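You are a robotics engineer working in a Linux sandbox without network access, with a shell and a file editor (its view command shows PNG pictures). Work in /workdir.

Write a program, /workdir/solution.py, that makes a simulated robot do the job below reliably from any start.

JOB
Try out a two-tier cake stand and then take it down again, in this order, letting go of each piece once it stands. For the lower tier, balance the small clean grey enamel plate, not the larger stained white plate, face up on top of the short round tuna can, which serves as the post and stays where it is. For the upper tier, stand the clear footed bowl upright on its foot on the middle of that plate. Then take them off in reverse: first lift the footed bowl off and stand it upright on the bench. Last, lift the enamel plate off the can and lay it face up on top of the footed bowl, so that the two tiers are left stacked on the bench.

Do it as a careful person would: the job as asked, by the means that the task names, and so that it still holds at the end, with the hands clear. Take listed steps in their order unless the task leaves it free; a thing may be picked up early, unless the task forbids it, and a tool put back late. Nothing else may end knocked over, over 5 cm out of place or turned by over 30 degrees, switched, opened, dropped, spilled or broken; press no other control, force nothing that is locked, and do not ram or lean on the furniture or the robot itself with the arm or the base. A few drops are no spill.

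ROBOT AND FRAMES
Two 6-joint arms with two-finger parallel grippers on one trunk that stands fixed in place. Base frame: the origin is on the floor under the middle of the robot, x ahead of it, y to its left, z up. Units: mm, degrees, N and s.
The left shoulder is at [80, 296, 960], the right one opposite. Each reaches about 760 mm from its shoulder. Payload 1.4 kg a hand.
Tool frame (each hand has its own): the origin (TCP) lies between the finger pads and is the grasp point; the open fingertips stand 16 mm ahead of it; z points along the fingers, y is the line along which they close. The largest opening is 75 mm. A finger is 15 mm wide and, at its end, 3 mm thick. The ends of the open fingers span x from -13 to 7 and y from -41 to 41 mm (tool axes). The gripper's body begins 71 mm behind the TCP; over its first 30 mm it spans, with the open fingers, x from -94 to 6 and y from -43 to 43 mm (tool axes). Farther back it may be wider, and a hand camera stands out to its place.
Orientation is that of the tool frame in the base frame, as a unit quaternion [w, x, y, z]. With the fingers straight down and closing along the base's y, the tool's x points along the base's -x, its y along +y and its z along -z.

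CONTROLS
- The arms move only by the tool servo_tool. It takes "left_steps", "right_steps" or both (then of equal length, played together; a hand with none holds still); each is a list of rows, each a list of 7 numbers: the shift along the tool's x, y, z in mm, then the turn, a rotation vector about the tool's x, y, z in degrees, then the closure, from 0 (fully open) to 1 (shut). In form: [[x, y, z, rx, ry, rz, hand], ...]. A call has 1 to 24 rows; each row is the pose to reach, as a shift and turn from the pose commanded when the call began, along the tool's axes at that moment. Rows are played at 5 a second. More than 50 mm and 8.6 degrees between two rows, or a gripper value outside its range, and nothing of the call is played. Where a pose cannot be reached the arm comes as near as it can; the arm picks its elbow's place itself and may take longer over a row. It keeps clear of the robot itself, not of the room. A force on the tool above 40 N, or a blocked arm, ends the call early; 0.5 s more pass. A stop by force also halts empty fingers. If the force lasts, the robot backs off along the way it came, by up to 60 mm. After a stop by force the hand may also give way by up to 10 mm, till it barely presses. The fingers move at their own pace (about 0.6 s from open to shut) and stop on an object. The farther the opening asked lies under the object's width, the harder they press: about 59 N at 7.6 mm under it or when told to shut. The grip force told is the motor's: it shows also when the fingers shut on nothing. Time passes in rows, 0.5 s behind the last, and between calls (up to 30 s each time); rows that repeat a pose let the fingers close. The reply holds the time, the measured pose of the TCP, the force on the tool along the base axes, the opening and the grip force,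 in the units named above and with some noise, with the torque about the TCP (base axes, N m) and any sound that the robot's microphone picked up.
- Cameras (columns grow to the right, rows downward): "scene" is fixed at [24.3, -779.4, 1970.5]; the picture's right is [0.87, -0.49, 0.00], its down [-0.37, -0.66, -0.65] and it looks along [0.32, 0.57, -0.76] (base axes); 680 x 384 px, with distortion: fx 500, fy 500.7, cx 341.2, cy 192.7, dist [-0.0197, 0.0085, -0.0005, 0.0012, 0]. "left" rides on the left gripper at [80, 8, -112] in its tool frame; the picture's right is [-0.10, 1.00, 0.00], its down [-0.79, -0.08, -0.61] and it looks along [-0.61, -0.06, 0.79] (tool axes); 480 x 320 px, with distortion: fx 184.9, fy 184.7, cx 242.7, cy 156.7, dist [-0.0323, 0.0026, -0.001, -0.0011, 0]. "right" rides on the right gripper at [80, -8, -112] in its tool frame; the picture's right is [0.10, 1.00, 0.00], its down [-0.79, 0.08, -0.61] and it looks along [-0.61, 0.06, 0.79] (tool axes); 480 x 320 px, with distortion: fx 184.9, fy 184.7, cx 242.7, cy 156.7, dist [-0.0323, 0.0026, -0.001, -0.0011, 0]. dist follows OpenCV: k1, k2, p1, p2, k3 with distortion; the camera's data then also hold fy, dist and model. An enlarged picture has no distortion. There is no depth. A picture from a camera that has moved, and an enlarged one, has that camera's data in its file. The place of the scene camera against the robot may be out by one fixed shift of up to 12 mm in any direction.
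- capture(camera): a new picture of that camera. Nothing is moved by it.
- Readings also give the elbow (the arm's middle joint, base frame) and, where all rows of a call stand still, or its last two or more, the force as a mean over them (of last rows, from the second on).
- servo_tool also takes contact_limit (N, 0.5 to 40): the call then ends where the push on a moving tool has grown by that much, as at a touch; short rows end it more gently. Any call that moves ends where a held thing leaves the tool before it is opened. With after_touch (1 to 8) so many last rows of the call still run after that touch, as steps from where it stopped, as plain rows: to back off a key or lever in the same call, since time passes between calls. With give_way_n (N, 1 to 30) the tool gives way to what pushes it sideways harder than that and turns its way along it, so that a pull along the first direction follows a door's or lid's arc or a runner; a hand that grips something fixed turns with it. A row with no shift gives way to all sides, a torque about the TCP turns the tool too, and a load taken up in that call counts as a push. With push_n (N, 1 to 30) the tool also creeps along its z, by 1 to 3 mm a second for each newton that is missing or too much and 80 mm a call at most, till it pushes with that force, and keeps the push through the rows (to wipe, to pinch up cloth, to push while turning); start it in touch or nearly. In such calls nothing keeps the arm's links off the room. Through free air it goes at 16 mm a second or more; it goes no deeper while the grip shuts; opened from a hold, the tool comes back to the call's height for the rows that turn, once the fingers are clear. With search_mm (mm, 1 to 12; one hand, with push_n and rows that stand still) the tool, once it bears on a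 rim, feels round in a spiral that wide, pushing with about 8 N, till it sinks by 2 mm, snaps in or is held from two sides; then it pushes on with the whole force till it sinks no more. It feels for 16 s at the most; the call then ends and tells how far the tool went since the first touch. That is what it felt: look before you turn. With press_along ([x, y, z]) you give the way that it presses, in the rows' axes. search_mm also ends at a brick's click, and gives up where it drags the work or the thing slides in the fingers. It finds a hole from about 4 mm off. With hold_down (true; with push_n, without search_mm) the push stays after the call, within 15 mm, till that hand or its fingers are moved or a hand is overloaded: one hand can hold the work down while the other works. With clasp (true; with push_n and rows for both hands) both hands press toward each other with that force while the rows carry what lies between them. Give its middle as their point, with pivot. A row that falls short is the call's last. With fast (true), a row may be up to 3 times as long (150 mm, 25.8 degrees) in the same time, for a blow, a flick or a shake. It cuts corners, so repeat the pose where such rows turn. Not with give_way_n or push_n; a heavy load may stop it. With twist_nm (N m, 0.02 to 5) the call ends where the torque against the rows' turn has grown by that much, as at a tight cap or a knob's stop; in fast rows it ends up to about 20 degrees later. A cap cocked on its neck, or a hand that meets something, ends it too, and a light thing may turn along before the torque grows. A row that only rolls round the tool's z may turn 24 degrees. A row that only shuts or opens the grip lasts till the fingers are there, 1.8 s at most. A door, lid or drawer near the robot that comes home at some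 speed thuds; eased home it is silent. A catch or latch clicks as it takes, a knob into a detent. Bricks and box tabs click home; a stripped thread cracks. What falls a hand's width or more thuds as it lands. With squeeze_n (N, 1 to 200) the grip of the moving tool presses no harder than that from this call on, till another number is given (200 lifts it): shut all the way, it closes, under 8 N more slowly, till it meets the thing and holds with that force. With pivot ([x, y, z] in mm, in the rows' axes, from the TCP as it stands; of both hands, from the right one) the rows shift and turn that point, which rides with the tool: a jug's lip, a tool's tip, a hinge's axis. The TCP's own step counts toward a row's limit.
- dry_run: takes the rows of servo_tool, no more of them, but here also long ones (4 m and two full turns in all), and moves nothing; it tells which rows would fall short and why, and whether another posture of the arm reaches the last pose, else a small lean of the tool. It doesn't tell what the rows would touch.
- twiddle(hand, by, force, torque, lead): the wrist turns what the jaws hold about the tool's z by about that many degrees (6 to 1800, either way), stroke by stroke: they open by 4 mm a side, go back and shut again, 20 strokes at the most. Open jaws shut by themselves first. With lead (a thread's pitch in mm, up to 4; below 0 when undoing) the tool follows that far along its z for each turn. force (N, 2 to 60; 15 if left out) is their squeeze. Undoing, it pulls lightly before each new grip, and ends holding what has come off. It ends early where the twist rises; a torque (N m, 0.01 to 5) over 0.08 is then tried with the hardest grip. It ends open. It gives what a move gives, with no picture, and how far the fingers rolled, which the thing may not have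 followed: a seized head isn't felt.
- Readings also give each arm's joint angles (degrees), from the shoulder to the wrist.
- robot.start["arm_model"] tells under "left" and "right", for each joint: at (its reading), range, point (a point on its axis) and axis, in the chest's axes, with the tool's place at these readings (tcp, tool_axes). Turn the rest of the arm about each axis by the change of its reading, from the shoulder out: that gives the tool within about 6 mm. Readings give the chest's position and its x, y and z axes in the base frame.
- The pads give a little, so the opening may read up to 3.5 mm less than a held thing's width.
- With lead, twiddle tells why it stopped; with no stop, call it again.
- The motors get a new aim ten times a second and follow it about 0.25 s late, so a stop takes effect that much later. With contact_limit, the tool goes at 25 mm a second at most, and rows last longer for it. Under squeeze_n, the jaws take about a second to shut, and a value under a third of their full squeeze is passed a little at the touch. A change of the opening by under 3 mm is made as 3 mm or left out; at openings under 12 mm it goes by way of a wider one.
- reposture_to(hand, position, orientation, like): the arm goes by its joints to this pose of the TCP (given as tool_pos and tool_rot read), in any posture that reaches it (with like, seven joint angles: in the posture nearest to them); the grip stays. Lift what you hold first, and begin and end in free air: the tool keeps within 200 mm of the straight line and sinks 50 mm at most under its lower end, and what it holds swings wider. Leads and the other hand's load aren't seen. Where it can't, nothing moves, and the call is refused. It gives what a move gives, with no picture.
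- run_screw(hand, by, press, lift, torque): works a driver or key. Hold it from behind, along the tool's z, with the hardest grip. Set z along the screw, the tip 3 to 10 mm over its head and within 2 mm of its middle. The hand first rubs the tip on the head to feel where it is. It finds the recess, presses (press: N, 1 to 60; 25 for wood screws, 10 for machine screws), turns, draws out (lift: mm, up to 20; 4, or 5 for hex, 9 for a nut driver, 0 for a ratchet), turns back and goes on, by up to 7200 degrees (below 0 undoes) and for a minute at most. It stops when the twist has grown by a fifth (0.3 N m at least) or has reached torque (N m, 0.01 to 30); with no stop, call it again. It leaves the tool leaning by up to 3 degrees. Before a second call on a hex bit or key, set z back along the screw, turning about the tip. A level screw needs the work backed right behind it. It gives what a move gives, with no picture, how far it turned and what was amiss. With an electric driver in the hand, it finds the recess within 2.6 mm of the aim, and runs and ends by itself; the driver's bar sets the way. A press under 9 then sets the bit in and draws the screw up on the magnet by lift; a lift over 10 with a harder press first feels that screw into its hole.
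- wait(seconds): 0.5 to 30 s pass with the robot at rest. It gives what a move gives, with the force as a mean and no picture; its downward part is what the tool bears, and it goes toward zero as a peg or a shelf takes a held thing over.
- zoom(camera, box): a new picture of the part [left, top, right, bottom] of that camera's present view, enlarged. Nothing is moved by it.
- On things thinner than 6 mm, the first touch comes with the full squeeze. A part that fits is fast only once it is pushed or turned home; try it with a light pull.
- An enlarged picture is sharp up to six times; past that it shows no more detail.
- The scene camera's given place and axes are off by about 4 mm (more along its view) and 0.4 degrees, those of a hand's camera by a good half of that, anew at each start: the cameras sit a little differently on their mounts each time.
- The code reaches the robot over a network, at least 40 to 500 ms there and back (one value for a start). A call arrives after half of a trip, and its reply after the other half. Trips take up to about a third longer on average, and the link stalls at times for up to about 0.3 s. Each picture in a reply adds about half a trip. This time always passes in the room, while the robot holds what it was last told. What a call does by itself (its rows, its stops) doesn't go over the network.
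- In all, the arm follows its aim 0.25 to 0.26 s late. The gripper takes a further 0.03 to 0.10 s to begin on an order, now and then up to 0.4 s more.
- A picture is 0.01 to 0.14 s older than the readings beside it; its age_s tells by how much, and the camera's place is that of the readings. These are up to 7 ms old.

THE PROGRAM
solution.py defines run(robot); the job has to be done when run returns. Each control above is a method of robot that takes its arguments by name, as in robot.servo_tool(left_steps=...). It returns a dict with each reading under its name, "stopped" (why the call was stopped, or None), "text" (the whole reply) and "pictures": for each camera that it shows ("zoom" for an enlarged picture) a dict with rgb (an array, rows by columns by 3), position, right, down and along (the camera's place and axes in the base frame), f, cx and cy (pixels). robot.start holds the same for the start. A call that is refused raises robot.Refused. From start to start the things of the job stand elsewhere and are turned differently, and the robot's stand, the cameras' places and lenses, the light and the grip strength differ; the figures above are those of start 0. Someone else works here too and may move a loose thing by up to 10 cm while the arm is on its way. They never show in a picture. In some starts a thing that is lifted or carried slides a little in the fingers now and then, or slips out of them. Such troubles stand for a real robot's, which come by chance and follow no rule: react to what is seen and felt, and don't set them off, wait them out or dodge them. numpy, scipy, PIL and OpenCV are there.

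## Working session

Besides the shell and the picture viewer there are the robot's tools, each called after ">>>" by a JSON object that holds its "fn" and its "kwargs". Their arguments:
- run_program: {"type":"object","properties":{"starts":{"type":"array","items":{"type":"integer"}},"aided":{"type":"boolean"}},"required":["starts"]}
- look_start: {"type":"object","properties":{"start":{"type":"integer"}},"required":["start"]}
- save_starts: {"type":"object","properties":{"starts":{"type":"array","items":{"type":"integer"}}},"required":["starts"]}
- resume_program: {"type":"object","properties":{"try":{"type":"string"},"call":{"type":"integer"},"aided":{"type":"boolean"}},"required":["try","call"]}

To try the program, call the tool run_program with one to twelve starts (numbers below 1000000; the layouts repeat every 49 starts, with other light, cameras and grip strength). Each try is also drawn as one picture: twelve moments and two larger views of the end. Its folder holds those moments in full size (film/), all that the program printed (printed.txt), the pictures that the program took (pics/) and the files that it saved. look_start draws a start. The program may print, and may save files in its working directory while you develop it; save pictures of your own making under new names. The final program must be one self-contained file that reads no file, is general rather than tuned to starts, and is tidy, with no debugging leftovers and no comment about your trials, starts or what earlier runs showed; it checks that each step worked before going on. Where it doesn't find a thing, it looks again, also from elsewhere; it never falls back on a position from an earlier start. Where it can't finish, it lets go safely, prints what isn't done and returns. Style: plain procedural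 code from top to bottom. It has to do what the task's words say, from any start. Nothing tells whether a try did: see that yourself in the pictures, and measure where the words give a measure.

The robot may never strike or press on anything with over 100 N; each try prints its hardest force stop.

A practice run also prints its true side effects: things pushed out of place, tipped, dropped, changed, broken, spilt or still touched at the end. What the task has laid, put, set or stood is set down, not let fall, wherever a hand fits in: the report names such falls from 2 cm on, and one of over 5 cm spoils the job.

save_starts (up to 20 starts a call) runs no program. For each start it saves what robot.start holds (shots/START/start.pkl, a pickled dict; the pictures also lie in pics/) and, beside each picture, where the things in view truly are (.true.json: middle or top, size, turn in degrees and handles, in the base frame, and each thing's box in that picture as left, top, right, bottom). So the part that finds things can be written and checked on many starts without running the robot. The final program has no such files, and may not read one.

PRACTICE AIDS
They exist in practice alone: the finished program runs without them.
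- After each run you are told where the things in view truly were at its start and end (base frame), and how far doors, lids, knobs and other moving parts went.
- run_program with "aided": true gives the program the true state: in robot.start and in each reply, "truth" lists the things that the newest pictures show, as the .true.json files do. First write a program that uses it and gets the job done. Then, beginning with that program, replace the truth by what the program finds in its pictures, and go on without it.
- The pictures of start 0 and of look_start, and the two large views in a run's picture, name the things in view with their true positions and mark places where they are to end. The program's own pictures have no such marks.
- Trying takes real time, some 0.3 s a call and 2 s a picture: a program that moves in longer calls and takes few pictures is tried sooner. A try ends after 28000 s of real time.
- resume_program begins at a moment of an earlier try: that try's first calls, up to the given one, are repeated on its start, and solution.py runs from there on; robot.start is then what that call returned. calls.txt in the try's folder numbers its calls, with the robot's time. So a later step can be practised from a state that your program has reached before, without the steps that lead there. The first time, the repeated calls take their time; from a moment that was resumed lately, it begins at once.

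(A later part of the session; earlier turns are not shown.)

```bash
cd /workdir; ls; cat build.sh; wc -l src/*.py
```

```text
build.sh
dev
pics
runs
shots
solution.py
src
start0
view
#!/bin/sh
cd /workdir
cat src/[a-z]_*.py > src/all.py
if [ "$1" = final ]; then cp src/all.py solution.py; else cat src/all.py dev/wrap.py $1 > solution.py; fi
python -c "import ast;ast.parse(open('solution.py').read())" && wc -l src/all.py
    58 src/a_head.py
  1044 src/all.py
   116 src/b_kin.py
   155 src/c_move.py
   251 src/d_see.py
   105 src/e_plan.py
   359 src/f_job.py
    66 src/kin.py
  2154 total
```

```bash
cd /workdir; cat src/a_head.py src/b_kin.py src/c_move.py
```

```text
"""Build a two-tier cake stand from a can, a plate and a footed bowl, then restack it the other way up.

Every thing is a body of revolution. Its pose (middle of its base, axis) is found by fitting its
outline to the edges in a hand camera's picture. A hand grasps by its own camera, and sets down
while the other hand's camera watches both the held thing and its support. Units: mm, degrees.
"""
from contextlib import suppress
from itertools import product
from types import SimpleNamespace

import cv2
import numpy as np
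from scipy.spatial.transform import Rotation

UP = np.array([0.0, 0.0, 1.0])
BENCH, BENCH_FRONT, BENCH_BACK = 900.0, 320.0, 720.0
SIDE = {"left": 1, "right": -1}
OTHER = {"left": "right", "right": "left"}

WRIST = np.array([-44.0, 0.0, -166.3])
TOOL_AT_REST = np.array([[0.0, 0.0, 1.0], [0.0, 1.0, 0.0], [-1.0, 0.0, 0.0]])
UPPER_ARM, FOREARM, FOREARM_BEND, WRIST_LINK = 264.0, 252.2, np.radians(13.76), 74.0
JOINT_LOW = np.radians([-140, -86, -80, -87, -80, -116])
JOINT_HIGH = np.radians([140, 116, 83, 87, 80, 116])
# Balls that cover the hand: x, y, z in the tool frame, and radius.
HAND_BALLS = np.array([[-3, 0, 0, 18], [-15, 0, -28, 27], [-35, 0, -58, 40], [-44, 0, -98, 55],
                       [-44, 0, -135, 48], [-44, 0, -166, 48], [35, 0, -118, 16], [80, 0, -116, 24]], float)
BALL_RADII = np.r_[HAND_BALLS[:, 3], 45, 38, 38, 38, 45]

# rings: radius, height, roundness (below 0: the inner edge), arc seen (degrees from the viewer), points a side.
# flanks: straight parts of the wall, as radius and height at both ends.
SHAPES = {
    "plate": SimpleNamespace(
        radius=83, height=26, sure=0.5, slopes=[22], opening=24, flanks=[],
        rings=[(80.5, 24.4, 1.3, 0, 180, 36), (47.5, 7.3, 0, 110, 180, 5)]),
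    "can": SimpleNamespace(
        radius=42.5, height=38, sure=0.5, flanks=[(42.3, 3, 42.3, 35)],
        rings=[(41.7, 37.2, 0.9, 70, 180, 18), (41.9, 37.9, -0.9, 0, 70, 9), (41.7, 32.8, 0, 0, 75, 9),
               (42.3, 6.5, 0, 0, 75, 9), (41.6, 1, 1, 0, 75, 7), (38.9, 35.4, 0, 110, 180, 7)]),
    "bowl": SimpleNamespace(
        radius=89, height=157, sure=0.37, slopes=[50, 40, 30, 22], opening=45, flanks=[(77.9, 77.2, 87.2, 153.5)],
        rings=[(87.3, 157, 0, 0, 180, 20), (64.3, 79.3, 13, 0, 70, 16), (23.6, 61.6, 0, 0, 180, 12),
               (38.4, -2.1, 15.4, 70, 165, 14), (53, 3.3, 1, 0, 85, 16)]),
}
# Height of a thing's base over the base of its support.
SEAT = {("plate", "can"): 38.0, ("bowl", "plate"): 14.0, ("plate", "bowl"): 122.0}
EDGE_DIRECTIONS, PIXELS_PER_MM = 12, 1.7
NEARLY_SHUT = 0.92
DIP, PLATE_TOP = 18.0, 25.0
BEARINGS = np.arange(-110, 111, 5.0)

state = SimpleNamespace()


class Trouble(Exception):
    """A step did not work out and has to be begun again."""


# ---------------------------------------------------------------- geometry and kinematics

def unit(v):
    v = np.asarray(v, float)
    return v / np.linalg.norm(v, axis=-1, keepdims=True)


def heading(bearing):
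    return np.array([np.cos(np.radians(bearing)), np.sin(np.radians(bearing)), 0.0])


def bearing_of(v):
    return np.degrees(np.arctan2(v[1], v[0]))


def angle_between(a, b):
    return np.degrees(np.arccos(np.clip(np.dot(a, b), -1, 1)))


def flat_distance(a, b):
    return np.hypot(*(a - b)[:2])


def turn(vector):
    return Rotation.from_rotvec(vector).as_matrix()


def turn_between(start, end):
    return Rotation.from_matrix(end @ np.swapaxes(start, -1, -2)).as_rotvec()


def tilt_onto(a, b):
    """The smallest rotation that takes direction a to direction b."""
    axis = np.cross(a, b)
    return turn(axis * np.radians(angle_between(a, b)) / max(np.linalg.norm(axis), 1e-9))


def tool_axes(z, y):
    z = unit(z)
    y = unit(y - z * np.dot(y, z))
    return np.column_stack([np.cross(y, z), y, z])


def sloped(bearing, slope):
    """The direction along a bearing that points down by slope degrees."""
    return heading(bearing) * np.cos(np.radians(slope)) - UP * np.sin(np.radians(slope))


def arm_root(hand):
    return np.array([60.0, 300.0 * SIDE[hand], 960.0])


def joints_for(hand, p, rot):
    """Joint angles (radians, elbow up) for tool poses; out of reach shows as an elbow past its limit."""
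    wrist = p + rot @ WRIST - arm_root(hand)
    swing = np.arctan2(wrist[..., 1], wrist[..., 0])
    m = turn(-swing[..., None] * UP) @ rot @ TOOL_AT_REST.T
    pitch, roll = np.arctan2(-m[..., 2, 0], m[..., 0, 0]), np.arctan2(-m[..., 1, 2], m[..., 1, 1])
    yaw = np.arcsin(np.clip(m[..., 1, 0], -1, 1))
    out = np.hypot(wrist[..., 0], wrist[..., 1]) - 20 - WRIST_LINK * np.cos(pitch)
    high = wrist[..., 2] + WRIST_LINK * np.sin(pitch)
    span = (out ** 2 + high ** 2 - UPPER_ARM ** 2 - FOREARM ** 2) / (2 * UPPER_ARM * FOREARM)
    bend = np.arccos(np.clip(span, -1, 1)) - np.maximum(span - 1, 0)
    shoulder = np.arctan2(out, high) - np.arctan2(FOREARM * np.sin(bend), UPPER_ARM + FOREARM * np.cos(bend))
    elbow = bend + FOREARM_BEND - np.pi / 2
    return np.stack([swing, shoulder, elbow, pitch - shoulder - elbow, yaw, roll], -1)


def arm_at(hand, joints):
    """Tool position, tool axes and the middles of the balls that cover hand and forearm."""
    swing, shoulder, elbow, bend, yaw, roll = np.moveaxis(joints, -1, 0)
    out = np.stack([np.cos(swing), np.sin(swing), 0 * swing], -1)
    pitch = shoulder + elbow + bend
    points = [arm_root(hand) + 20 * out]
    for length, lean in ((UPPER_ARM, shoulder), (FOREARM, shoulder + elbow + np.pi / 2 - FOREARM_BEND),
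                         (WRIST_LINK, pitch + np.pi / 2)):
        points.append(points[-1] + length * (np.sin(lean)[..., None] * out + np.cos(lean)[..., None] * UP))
    wrist = Rotation.from_euler("YZX", np.stack([pitch, yaw, roll], -1)).as_matrix()
    rot = turn(swing[..., None] * UP) @ wrist @ TOOL_AT_REST
    p = points[3] - rot @ WRIST
    in_hand = p[..., None, :] + HAND_BALLS[:, :3] @ np.swapaxes(rot, -1, -2)
    in_arm = points[2][..., None, :] + np.linspace(0, 1, 5)[:, None] * (points[1] - points[2])[..., None, :]
    return p, rot, np.concatenate([in_hand, in_arm], -2)


def joint_room(joints):
    return np.degrees(np.minimum(joints - JOINT_LOW, JOINT_HIGH - joints).min(-1))


def standing(*but):
    """The things and their places, but for the named ones."""
    return [(thing, base) for thing, base in state.place.items() if thing not in but]


def clearance(balls, things, other_arm=(), floor=BENCH):
    """Least distance of the balls from the bench, the clutter at its back, some things and other balls."""
    x, z = balls[..., 0], balls[..., 2]
    gaps = [np.maximum(BENCH_FRONT - x, z - floor), np.maximum(BENCH_BACK - x, z - BENCH - 120)]
    for thing, base in things:
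        aside = np.linalg.norm((balls - base)[..., :2], axis=-1) - SHAPES[thing].radius
        above = z - base[2] - SHAPES[thing].height
        gaps.append(np.where((aside > 0) & (above > 0), np.hypot(aside, above), np.maximum(aside, above)))
    for others in other_arm:
        gaps.append((np.linalg.norm(balls[..., None, :] - others, axis=-1) - BALL_RADII).min(-1) - 45)
    return (np.min(gaps, 0) - BALL_RADII).min(-1)


def ease(hand, poses, *obstacles):
    """For each pose: 1 if it is well inside the joints' range and clear of all else, below 0 if impossible."""
    joints = joints_for(hand, np.array([p for p, _ in poses]), np.array([rot for _, rot in poses]))
    bend = joints[:, 2] - FOREARM_BEND + np.pi / 2
    spare_reach = np.where(bend > 0, (UPPER_ARM + FOREARM) * (1 - np.cos(bend / 2)), 250 * bend)
    gap = clearance(arm_at(hand, joints)[2], *obstacles)
    return np.minimum(np.min([joint_room(joints) / 10, (spare_reach - 8) / 35, (gap - 5) / 45], 0), 1)


# ---------------------------------------------------------------- moving

def take_readings(reply):
    state.reading.update({key: value for key, value in reply.items() if key.startswith(tuple(SIDE))})
    return reply


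def measured(hand):
    w, x, y, z = state.reading[hand + "_tool_rot"]
    return np.array(state.reading[hand + "_tool_pos"], float), Rotation.from_quat([x, y, z, w]).as_matrix()


def opening(hand):
    return state.reading[hand + "_width"]


def balls_of(hand, pose=None):
    return arm_at(hand, joints_for(hand, *(pose or measured(hand))))[2]


def send(hand, poses):
    """Command the poses, one a row, and keep track of the commanded pose."""
    poses = poses + poses[-1:]
    for first in range(0, len(poses), 24):
        p0, rot0 = state.command[hand]
        part = poses[first:first + 24]
        rows = [[*map(float, rot0.T @ (p - p0)), *map(float, np.degrees(rot0.T @ turn_between(rot0, rot))),
                 state.closure[hand]] for p, rot in part]
        try:
            reply = take_readings(state.robot.servo_tool(**{hand + "_steps": rows}))
        except state.robot.Refused as refusal:
            raise Trouble(f"a move of the {hand} hand was refused: {refusal}") from None
        state.command[hand] = part[-1]
        if reply["stopped"] or np.linalg.norm(part[-1][0] - measured(hand)[0]) > 45:
            state.command[hand] = measured(hand)
            raise Trouble(f"the {hand} hand was stopped: {reply['stopped'] or 'it fell short'}")


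def set_opening(hand, width):
    state.closure[hand] = float(1 - width / 75)
    send(hand, [state.command[hand]] * 2)


def eased(length, step):
    """Shares of a way, one a row, that begin and end slowly."""
    rows = int(1.5 * length / step) + 1
    share = np.arange(1, rows + 1) / rows
    return share * share * (3 - 2 * share)


def straight_path(start, end, step):
    (p0, rot0), (p1, rot1) = start, end
    swing = turn_between(rot0, rot1)
    length = max(np.linalg.norm(p1 - p0), 250 * np.linalg.norm(swing))
    return [(p0 + share * (p1 - p0), turn(share * swing) @ rot0) for share in eased(length, step)]


def glide(hand, p, rot, step=25):
    """Move the commanded pose in a straight line; the tool leans a little where the wrist is at its limit."""
    near, leaning = p, rot
    for _ in range(4):
        near, leaning, _ = arm_at(hand, np.clip(joints_for(hand, p, leaning), JOINT_LOW, JOINT_HIGH))
    if np.linalg.norm(near - p) > 10 or np.linalg.norm(turn_between(rot, leaning)) > np.radians(10):
        raise Trouble(f"the {hand} hand cannot reach that far")
    send(hand, straight_path(state.command[hand], (near, leaning), step))


def shift(hand, by, step=25):
    p, rot = state.command[hand]
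    glide(hand, p + by, rot, step)


def reach(hand, p, rot, step=20, tries=3):
    """Move in a straight line until the measured pose is there, making up for sag and friction."""
    for _ in range(tries):
        (p_now, rot_now), (p_told, rot_told) = measured(hand), state.command[hand]
        glide(hand, p + np.clip(p_told - p_now, -14, 14), rot_told @ rot_now.T @ rot, step)
        if np.linalg.norm(measured(hand)[0] - p) < 1.5:
            break


def travel(hand, p, rot):
    """Take an empty hand to a pose by the first route that is clear, or else by the clearest."""
    def joints(pose, lift=0):
        return np.clip(joints_for(hand, pose[0] + lift * UP, pose[1]), JOINT_LOW, JOINT_HIGH)

    start, end, rest = state.command[hand], (p, rot), rest_pose(hand)
    if np.linalg.norm(start[0] - p) < 3:
        return
    state.closure[hand] = NEARLY_SHUT
    vias = [[]]
    for lift in (70, 150):
        vias += [[joints(start, lift)], [joints(end, lift)], [joints(start, lift), joints(end, lift)]]
    vias += [[joints(rest)], [joints(start, 90), joints(rest), joints(end, 90)]]
    routes = []
    for via in vias:
        corners = [joints_for(hand, *start), *via, joints(end)]
        route = []
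        for a, b in zip(corners, corners[1:]):
            points, rots, _ = arm_at(hand, np.linspace(a, b, 21))
            fastest = max(np.linalg.norm(np.diff(points, axis=0), axis=1).max(),
                          320 * np.linalg.norm(turn_between(rots[:-1], rots[1:]), axis=1).max())
            route += [a + share * (b - a) for share in eased(20 * fastest, 44)]
        points, rots, balls = arm_at(hand, np.array(route))
        gaps = clearance(balls, standing(), [balls_of(OTHER[hand])])
        routes.append((gaps.min(), list(zip(points, rots))))
        if gaps.min() >= min(45, gaps[0], gaps[-1]) - 4:
            break
    gap, route = max(routes, key=lambda r: r[0])
    if gap < min(0, gaps[0] - 10):
        raise Trouble(f"there is no clear way for the {hand} hand")
    send(hand, route)


def lower_till_it_rests(hand, most):
    """Lower the hand in small steps until it stays behind its command, then take the pressure off."""
    heights = [measured(hand)[0][2]]
    for _ in range(int(most / 4) + 3):
        shift(hand, -4 * UP)
        heights.append(measured(hand)[0][2])
        lag = heights[-1] - state.command[hand][0][2]
        if len(heights) > 3 and heights[-4] - heights[-1] < 4.5 and lag > 6:
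            shift(hand, (lag - 2) * UP)
            return
    raise Trouble(f"the {hand} hand met no support")


def camera_mount(hand):
    """The camera's place and its right, down and along axes, in the tool frame."""
    s = SIDE[hand]
    return np.array([80.0, 8 * s, -112]), unit([[-0.10 * s, 1, 0], [-0.79, -0.08 * s, -0.61], [-0.61, -0.06 * s, 0.79]])


def camera_pose(hand, place, bearing, slope):
    """The tool pose that puts the camera at a place, with the fingers pointing along bearing and slope."""
    rot = tool_axes(sloped(bearing, slope), heading(bearing + 90))
    return np.array(place, float) - rot @ camera_mount(hand)[0], rot


def rest_pose(hand):
    return camera_pose(hand, [110, 380 * SIDE[hand], 1190], 25 * SIDE[hand], 45)


def park(hand):
    travel(hand, *rest_pose(hand))


def leave_start(hand):
    """Draw a hand back and up that starts out low in front of the bench."""
    low = BENCH + 95 - measured(hand)[0][2]
    if low > 0:
        shift(hand, np.array([-65, 0, 0.25 * low]), 40)
        shift(hand, 0.75 * low * UP, 40)
```

```bash
cd /workdir; cat src/d_see.py src/e_plan.py
```

```text
# ---------------------------------------------------------------- seeing

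def project(picture, points):
    local = (points - picture["position"]) @ np.array([picture["right"], picture["down"], picture["along"]]).T
    depth = np.maximum(local[..., 2], 1.0)
    x, y = local[..., 0] / depth, local[..., 1] / depth
    if "dist" in picture:
        k1, k2, p1, p2, _ = picture["dist"]
        r2 = np.minimum(x * x + y * y, 4)
        scale = 1 + r2 * (k1 + r2 * k2)
        x, y = x * scale + 2 * p1 * x * y + p2 * (r2 + 2 * x * x), y * scale + p1 * (r2 + 2 * y * y) + 2 * p2 * x * y
    return picture["cx"] + picture["f"] * x, picture["cy"] + picture.get("fy", picture["f"]) * y


def hide(picture, points):
    """Mark the pixels that something opaque with these corners covers."""
    corners = cv2.convexHull(np.column_stack(project(picture, points)).astype(np.int32))
    cv2.fillConvexPoly(picture["hidden"], corners, 1)
    cv2.polylines(picture["hidden"], [corners], True, 1, 7)


def hide_own_hand(picture, hand, size):
    p, rot = measured(hand)
    finger = [(8, -1, 17), (8, 4, 17), (-14, -1, 17), (-14, 4, 17), (8, -1, -68), (8, 21, -55), (8, 21, -68),
              (-90, -1, -60), (-90, 21, -60)]
    parts = [[(x, y, z) for x in (7, -94) for y in (43, -43) for z in (-68, -100)]]
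    parts += [[(x, side * (opening(hand) / 2 + y), z) for x, y, z in finger] for side in (1, -1)]
    picture["hidden"] = np.pad(np.zeros(np.subtract(size, 6), np.uint8), 3, constant_values=1)
    for part in parts:
        hide(picture, p + np.array(part) @ rot.T)


def view_from(hand):
    """The data of a hand's camera where it is now, without a picture."""
    p, rot = measured(hand)
    place, axes = camera_mount(hand)
    view = dict(state.lens[hand], position=p + rot @ place, **dict(zip(("right", "down", "along"), axes @ rot.T)))
    hide_own_hand(view, hand, (320, 480))
    return view


def in_sight(picture, points):
    """Which points the picture can show."""
    u, v = project(picture, points)
    rows, columns = picture["hidden"].shape
    return picture["hidden"][np.clip(v, 0, rows - 1).astype(int), np.clip(u, 0, columns - 1).astype(int)] == 0


def edge_maps(rgb, hidden):
    """Edge strength (0 to 1) for each edge direction, against the local contrast, at three sharpnesses."""
    image = np.log(rgb.astype(np.float32) + 25)
    y, x = np.mgrid[-7:8, -7:8].astype(np.float32)
    strength = []
    for a in np.arange(EDGE_DIRECTIONS) * np.pi / EDGE_DIRECTIONS:
        along, across = x * np.cos(a) + y * np.sin(a), y * np.cos(a) - x * np.sin(a)
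        kernel = across * np.exp(-across ** 2 / 1.62 - along ** 2 / 18)
        strength.append(np.sqrt((cv2.filter2D(image, -1, kernel / np.abs(kernel).sum()) ** 2).mean(2)))
    strength = np.array(strength)
    usual = cv2.GaussianBlur(strength.mean(0), (0, 0), 3) + 2 * np.percentile(strength, 25) + 0.0005
    edges = np.maximum(strength - 0.7 * np.roll(strength, EDGE_DIRECTIONS // 2, 0), 0) / usual
    edges = np.tanh((edges / 2) ** 2).astype(np.float32)
    edges[:, hidden > 0] = 0.15
    maps = [np.array([cv2.GaussianBlur(e, (0, 0), 0.6) for e in edges])]
    edges = np.maximum(edges, 0.8 * np.maximum(np.roll(edges, 1, 0), np.roll(edges, -1, 0)))
    for radius in (1, 3):
        disc = cv2.getStructuringElement(cv2.MORPH_ELLIPSE, (2 * radius + 1, 2 * radius + 1))
        maps.append(np.array([cv2.GaussianBlur(cv2.dilate(e, disc), (0, 0), 0.4 + 0.5 * radius) for e in edges]))
    return maps


def take_picture(hand, around=None):
    """A picture from a hand's camera, enlarged around some points if they are given."""
    if around is None:
        picture = take_readings(state.robot.capture(camera=hand))["pictures"][hand]
    else:
        view = view_from(hand)
        u, v = project(view, around)
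        u, v = np.clip(u, 0, 480), np.clip(v, 0, 320)
        finest = 2 * 80 * view["f"] / (PIXELS_PER_MM * np.linalg.norm(around.mean(0) - view["position"]))
        half = int(np.clip(max(np.ptp(u) / 3, np.ptp(v) / 2, finest), 28, 160)) // 2
        u = int(np.clip((u.min() + u.max()) / 2, 3 * half, 480 - 3 * half))
        v = int(np.clip((v.min() + v.max()) / 2, 2 * half, 320 - 2 * half))
        reply = state.robot.zoom(camera=hand, box=[u - 3 * half, v - 2 * half, u + 3 * half, v + 2 * half])
        picture = take_readings(reply)["pictures"]["zoom"]
    picture = {key: np.array(value) if isinstance(value, list) else value for key, value in picture.items()}
    hide_own_hand(picture, hand, picture["rgb"].shape[:2])
    picture["edges"] = edge_maps(picture["rgb"], picture["hidden"])
    return picture


def hull_points(thing, base, axis=UP, margin=0):
    """Points on a cylinder around a thing."""
    shape = SHAPES[thing]
    ring = [(shape.radius + margin) * heading(bearing) for bearing in range(0, 360, 30)]
    points = [point + z * UP for z in (-margin, shape.height + margin) for point in ring]
    return base + np.array(points) @ tilt_onto(UP, axis).T


def outline(thing, bases, axes, eye):
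    """Points and tangents of a thing's edges as seen from the eye, for many poses at once."""
    shape = SHAPES[thing]
    high = ((eye - bases) * axes).sum(1, keepdims=True)
    toward = eye - bases - high * axes
    far = np.linalg.norm(toward, axis=1, keepdims=True)
    parts = []
    for radius, z, roundness, first, last, count in shape.rings:
        t = np.radians(first + (last - first) * (np.arange(count) + 0.5) / count)
        t = np.r_[t, -t] + 0 * far
        out, up = far * np.cos(t) - radius, high - z
        graze = np.arctan2(up, out) - np.arccos(np.clip(abs(roundness) / np.hypot(out, up), 0, 1)) * np.sign(roundness)
        r = radius + abs(roundness) * np.cos(graze)
        parts.append((r * np.cos(t), r * np.sin(t), z + abs(roundness) * np.sin(graze), -np.sin(t), np.cos(t), 0 * t))
    for r0, z0, r1, z1 in shape.flanks:
        z, flare = np.arange(z0 + 2, z1, 4), (r1 - r0) / (z1 - z0)
        r = r0 + flare * (z - z0)
        graze = np.arccos(np.clip((r + flare * (high - z)) / far, -1, 1))
        for t in (graze, -graze):
            parts.append((r * np.cos(t), r * np.sin(t), z + 0 * t, flare * np.cos(t), flare * np.sin(t), 1 + 0 * t))
    values = np.stack([np.concatenate(column, 1) for column in zip(*parts)], -1)
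    frame = np.stack([toward / far, np.cross(axes, toward / far), axes], 1)
    return bases[:, None] + values[..., :3] @ frame, values[..., 3:] @ frame


def outline_pixels(picture, thing, bases, axes):
    """Column, row and edge direction of each outline point, for many poses at once."""
    points, tangents = outline(thing, bases, axes, picture["position"])
    (u, v), (u_next, v_next) = project(picture, points), project(picture, points + 0.5 * tangents)
    direction = np.round(np.arctan2(v_next - v, u_next - u) * EDGE_DIRECTIONS / np.pi).astype(int) % EDGE_DIRECTIONS
    rows, columns = picture["hidden"].shape
    return np.clip(u, 0, columns - 1.001), np.clip(v, 0, rows - 1.001), direction


def edge_support(picture, thing, bases, axes, blur):
    """For each pose and outline point, how much of an edge the picture has there."""
    u, v, direction = outline_pixels(picture, thing, bases, axes)
    rows, columns = picture["hidden"].shape
    index = (direction * rows + v.astype(int)) * columns + u.astype(int)
    u, v, edges = u % 1, v % 1, picture["edges"][blur].ravel()
    return ((edges[index] * (1 - u) + edges[index + 1] * u) * (1 - v)
            + (edges[index + columns] * (1 - u) + edges[index + columns + 1] * u) * v)


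def best_slides(picture, thing, bases, axes, counts, reach):
    """For each pose, the slide in the picture (in units of reach pixels) that puts its outline best on edges."""
    stride = int(np.ceil(reach / 15))
    pad = stride * int(np.ceil(reach / stride))
    edges = np.pad(picture["edges"][2], ((0, 0), (pad, pad), (pad, pad)), constant_values=0.15)
    windows = np.lib.stride_tricks.sliding_window_view(edges, (2 * pad + 1, 2 * pad + 1), (1, 2))[..., ::stride, ::stride]
    slides = np.mgrid[-pad:pad + 1:stride, -pad:pad + 1:stride].reshape(2, -1).T[:, ::-1] / reach
    pixels = np.round(outline_pixels(picture, thing, bases, axes)).astype(int)[..., counts]
    return slides[[windows[direction, v, u].sum(0).argmax() for u, v, direction in np.swapaxes(pixels, 0, 1)]]


def visible(picture, thing, base, axis):
    """Which points of a thing's outline the picture can show."""
    return in_sight(picture, outline(thing, base[None], axis[None], picture["position"])[0][0])


def fit(picture, thing, base, axis, spread, tilt, height=None):
    """The pose near a guess (spread in mm, tilt in degrees) whose outline lies best on the edges.

    The camera leans more than its readings tell, so the thing's own axis has to show which way is up.
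    """
    random = np.random.default_rng(0)
    middle, slant = 0.6 * SHAPES[thing].height, state.axis[thing] - UP
    ray = base + middle * axis - picture["position"]
    depth = np.dot(ray, picture["along"])
    moves = spread * np.array([picture["right"], picture["down"], unit(ray)])
    leans = tilt_onto(UP, axis)[:, :2].T * np.radians(tilt)
    counts = visible(picture, thing, base, axis) | (spread > 6)

    def poses(x):
        axes = unit(axis + x[:, 3:] @ leans)
        return base + x[:, :3] @ moves + middle * (axis - axes), axes

    def heights(bases, axes):
        return picture["position"][2] + ((bases - picture["position"]) * unit(axes - slant)).sum(1)

    def score(x, blur):
        bases, axes = poses(x)
        support = edge_support(picture, thing, bases, axes, blur) @ counts / max(counts.sum(), 25)
        off = 0 if height is None else (heights(bases, axes) - height) / 6.5
        return support - 0.008 * ((x ** 2).sum(1) + off ** 2)

    reach = 2.5 * spread * picture["f"] / max(depth, 60)
    trials = random.normal(size=(int(np.clip(reach * SHAPES[thing].radius / 8, 100, 600)), 5)) * [0, 0, 1, 1, 1]
    trials[:, :2] = 2.5 * best_slides(picture, thing, *poses(trials), counts, reach)
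    seeds, results = [], []
    for x in trials[np.argsort(-score(trials, 2))]:
        if len(seeds) < 5 and all(np.linalg.norm(x - seed) > 0.7 for seed in seeds):
            seeds.append(x)
    for mean in seeds:
        cover = np.diag([0.1, 0.1, 0.25, 0.25, 0.25]) ** 2
        for blur in [2] * 2 + [1] * 6 + [0] * 8:
            trials = np.vstack([mean, random.multivariate_normal(mean, cover, 150)])
            best = trials[np.argsort(-score(trials, blur))[:20]]
            cover = 0.3 * cover + 0.7 * (best - mean).T @ (best - mean) / len(best)
            mean = best.mean(0)
        results.append(mean)
    results = np.array(results)
    bases, axes = poses(results[[np.argmax(score(results, 0))]])
    seen = visible(picture, thing, bases[0], axes[0])
    least = (0.6 if spread > 6 else 0.25) * len(seen)
    return SimpleNamespace(base=bases[0], axis=axes[0], up=unit(axes[0] - slant), height=heights(bases, axes)[0],
                           share=seen.mean(), score=edge_support(picture, thing, bases, axes, 0)[0] @ seen / max(seen.sum(), least))


def look(hand, thing, base, axis, spread, tilt, height):
    """Enlarge the place where a thing should stand and fit it there; None if it is not seen."""
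    picture = take_picture(hand, hull_points(thing, base, axis, 8 + 1.2 * spread))
    seen = fit(picture, thing, base, axis, spread, tilt, height)
    return seen if seen.score > SHAPES[thing].sure and abs(seen.height - height) < 22 else None


def likely_places(picture, thing, low, high, height):
    """The best bases and axes for a thing that stands at a height between two corners, for any pitch of the camera."""
    eye = picture["position"]
    rays = np.mgrid[low[0]:high[0]:8, low[1]:high[1]:8, height:height + 1].reshape(3, -1).T - eye
    rays = rays[np.linalg.norm(rays[:, :2], axis=1) < 620]
    pitches = [turn(np.radians(pitch) * heading(bearing_of(picture["along"]) + 90)) for pitch in (-5, -2.5, 0, 2.5, 5)]
    poses = np.concatenate([np.stack([eye + rays @ m.T, m @ state.axis[thing] + 0 * rays], 1) for m in pitches])
    parts = np.array_split(poses, len(poses) // 2000 + 1)
    scores = np.concatenate([edge_support(picture, thing, part[:, 0], part[:, 1], 2).mean(1) for part in parts])
    found = []
    for base, axis in poses[np.argsort(-scores)[:1500]]:
        if len(found) < 6 and all(np.linalg.norm(base - other) > 40 for other, _ in found):
            found.append((base, axis))
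    return found


def search(hand, thing, low, high, heights):
    """Find a thing that stands between two corners at one of some heights, and note its place."""
    picture = take_picture(hand)
    guesses = [(fit(picture, thing, base, axis, 12, 3, height), height) for height in heights
               for base, axis in likely_places(picture, thing, low, high, height)]
    guesses = [(guess, height) for guess, height in guesses if abs(guess.height - height) < 25]
    for guess, height in sorted(guesses, key=lambda pair: -pair[0].score)[:3]:
        seen = look(hand, thing, guess.base, guess.axis, 10, 3, height)
        if seen:
            state.place[thing] = true_place(picture["position"], seen, height)
            return seen
    return None


def true_place(eye, seen, height):
    """Where a seen thing stands, with the camera's error in pitch taken out by its known height."""
    ray = seen.base - eye
    far = np.sqrt(max(np.dot(ray, ray) - (height - eye[2]) ** 2, 0))
    return np.r_[(eye + far * heading(bearing_of(ray)))[:2], height]


# ---------------------------------------------------------------- planning

def grip_poses(thing, base, grip, bearing, dip=0):
    """Tool poses at a thing that dips away from the hand: pinching its rim, clear of it, and near and far to look."""
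    ahead = heading(bearing)
    if thing == "plate":
        rots = [tool_axes(sloped(bearing, grip.slope), grip.side * UP)] * 4
        pinch = PLATE_TOP * UP - 79 * ahead
        clear = pinch - 38 * rots[0][:, 2]
        places = [pinch, clear, clear, pinch - 45 * ahead + 90 * UP]
    else:
        out = bearing + 90 * grip.side
        wall = sloped(out, -82)
        rots = [tool_axes(ahead * np.cos(slope) - wall * np.sin(slope), grip.side * sloped(out, 8))
                for slope in np.radians([grip.slope] * 3 + [max(grip.slope, 42)])]
        pinch = 87.3 * heading(out) + 157 * UP - 20 * wall + 8 * ahead
        clear = pinch + 48 * wall
        places = [pinch, clear, clear - 65 * ahead, clear - 130 * ahead + 10 * UP]
    lean = tilt_onto(UP, sloped(bearing, dip - 90))
    return [(base + lean @ p, lean @ rot) for p, rot in zip(places, rots)]


def carry_height(thing, start, goal):
    """The height of a thing's base at which it clears all that stands along its way."""
    way = np.linspace(start, goal, 20)
    tops = [base[2] + SHAPES[other].height for other, base in standing(thing)
            if min(flat_distance(base, point) for point in way) < SHAPES[other].radius + SHAPES[thing].radius - 15]
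    return max([start[2], goal[2], *tops]) + 40


def bearing_merits(hand, thing, base, grip, height, dip=0):
    """For each of BEARINGS, how well the hand can take or leave a thing at a place."""
    poses = []
    for bearing in BEARINGS:
        poses += grip_poses(thing, base, grip, bearing, dip)[:2 if dip else 4]
        poses += grip_poses(thing, np.r_[base[:2], height], grip, bearing, dip)[:1]
    things = [(other, place) for other, place in standing(thing) if flat_distance(place, base) > 60]
    merits = ease(hand, poses, things, (), BENCH - 50).reshape(len(BEARINGS), -1).min(1)
    if dip:
        merits = np.min([np.roll(merits, steps) for steps in range(-2, 3)], 0)
    return merits - 0.002 * np.abs(BEARINGS - bearing_of(base - arm_root(hand)))


def plan_move(thing, goals, dip=0):
    """Choose the hand, grip and bearing for taking a thing so that it can be left at one of some goals, or None."""
    start, plans = state.place[thing], []
    for goal, hand, side, slope in product(goals, SIDE, (1, -1), SHAPES[thing].slopes):
        grip, height = SimpleNamespace(side=side, slope=slope), carry_height(thing, start, goal)
        take, leave = np.meshgrid(bearing_merits(hand, thing, start, grip, height),
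                                  bearing_merits(hand, thing, goal, grip, height, dip), indexing="ij")
        merit = np.minimum(take, leave) + 0.2 * (take + leave) - 0.001 * np.abs(BEARINGS[:, None] - BEARINGS)
        if thing == "bowl":
            merit += 0.2 * (BEARINGS[:, None] + 90 * side == state.last_pinch)
        bearings = BEARINGS[list(np.unravel_index(np.argmax(merit), merit.shape))]
        way = zip(np.linspace(np.r_[start[:2], height], np.r_[goal[:2], height], 6), np.linspace(*bearings, 6))
        worst = ease(hand, [grip_poses(thing, base, grip, bearing)[0] for base, bearing in way], [], (), BENCH - 50).min()
        if min(worst, np.minimum(take, leave).max()) > -0.15:
            merit = merit.max() + 0.2 * worst - 0.02 * (SHAPES[thing].slopes[0] - slope) - abs(goal[1]) / 1500
            plans.append(SimpleNamespace(merit=merit, hand=hand, grip=grip, bearing=bearings[0],
                                         thing=thing, start=start, goal=goal, dip=dip))
    return max(plans, key=lambda plan: plan.merit, default=None)


def aimed_pose(hand, target, bearing, slope, distance, roll, aside):
    """The tool pose whose camera sees a target from a direction, in the part of the picture free of fingers."""
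    ray = sloped(bearing, slope)
    rot = turn(np.radians(roll) * ray) @ tool_axes(ray, heading(bearing + 90)) @ turn(np.radians([aside, 0, 0]))
    rot = rot @ turn(np.radians([0, 14, 0]))
    return target - distance * ray - rot @ camera_mount(hand)[0], rot


def plan_watch(plan):
    """A pose from which the other hand's camera has a free view of a thing that comes down on its support."""
    hand, high = OTHER[plan.hand], state.place[plan.thing]
    target = plan.goal + SHAPES[plan.thing].height / 2 * UP
    work = [state.command[plan.hand], *grip_poses(plan.thing, plan.goal, plan.grip, plan.bearing, plan.dip)[1::-1]]
    busy = [balls_of(plan.hand, pose) for pose in work]
    views = np.array([(bearing, slope, distance, roll, aside) for bearing in range(-120, 121, 15)
                      for slope in (22, 29, 36, 43) for distance in (300, 360, 430, 500)
                      for roll in (-80, -40, 0, 40, 80) for aside in (-22, 0, 22)], float)
    poses = [aimed_pose(hand, target, *view) for view in views]
    rays = np.array([sloped(*view[:2]) for view in views])
    blockers = [(ball, radius + 45) for ball, radius in zip(busy[-1], BALL_RADII) if flat_distance(ball, target) > 120]
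    if "bowl" not in (plan.thing, plan.support):
        blockers.append((state.place["bowl"] + 100 * UP, 120))
    free = np.ones(len(views))
    for middle, radius in blockers:
        along = np.clip(rays @ (target - middle), 0, views[:, 2])
        free = np.minimum(free, (np.linalg.norm(target - along[:, None] * rays - middle, axis=1) - radius) / 60)
    points = np.vstack([hull_points(plan.thing, high), hull_points(plan.thing, plan.goal),
                        hull_points(plan.support, state.place[plan.support])])
    p_now, rot_now = measured(hand)
    framed = in_sight(view_from(hand), np.array([p_now + (points - p) @ rot @ rot_now.T for p, rot in poses])).mean(1)
    eases = ease(hand, poses, standing(), busy)
    merits = (np.minimum(2 * eases, 1.2) + 0.6 * free + 1.5 * framed
              - np.abs(views[:, 1:4] - [24, 0, 0]) @ [0.01, 0.003, 0.001])
    if plan.thing == "plate":
        to_eye = unit(target - views[:, 2:3] * rays - high - 10 * UP)
        merits += 6 * np.minimum(np.minimum(to_eye[:, 2], to_eye @ sloped(plan.bearing, plan.dip - 90)) - 0.3, 0)
    best = np.argmax(np.where(eases > 0, merits, -np.inf))
    if eases[best] <= 0:
        raise Trouble(f"the {hand} hand has nowhere to watch from")
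    return poses[best]
```

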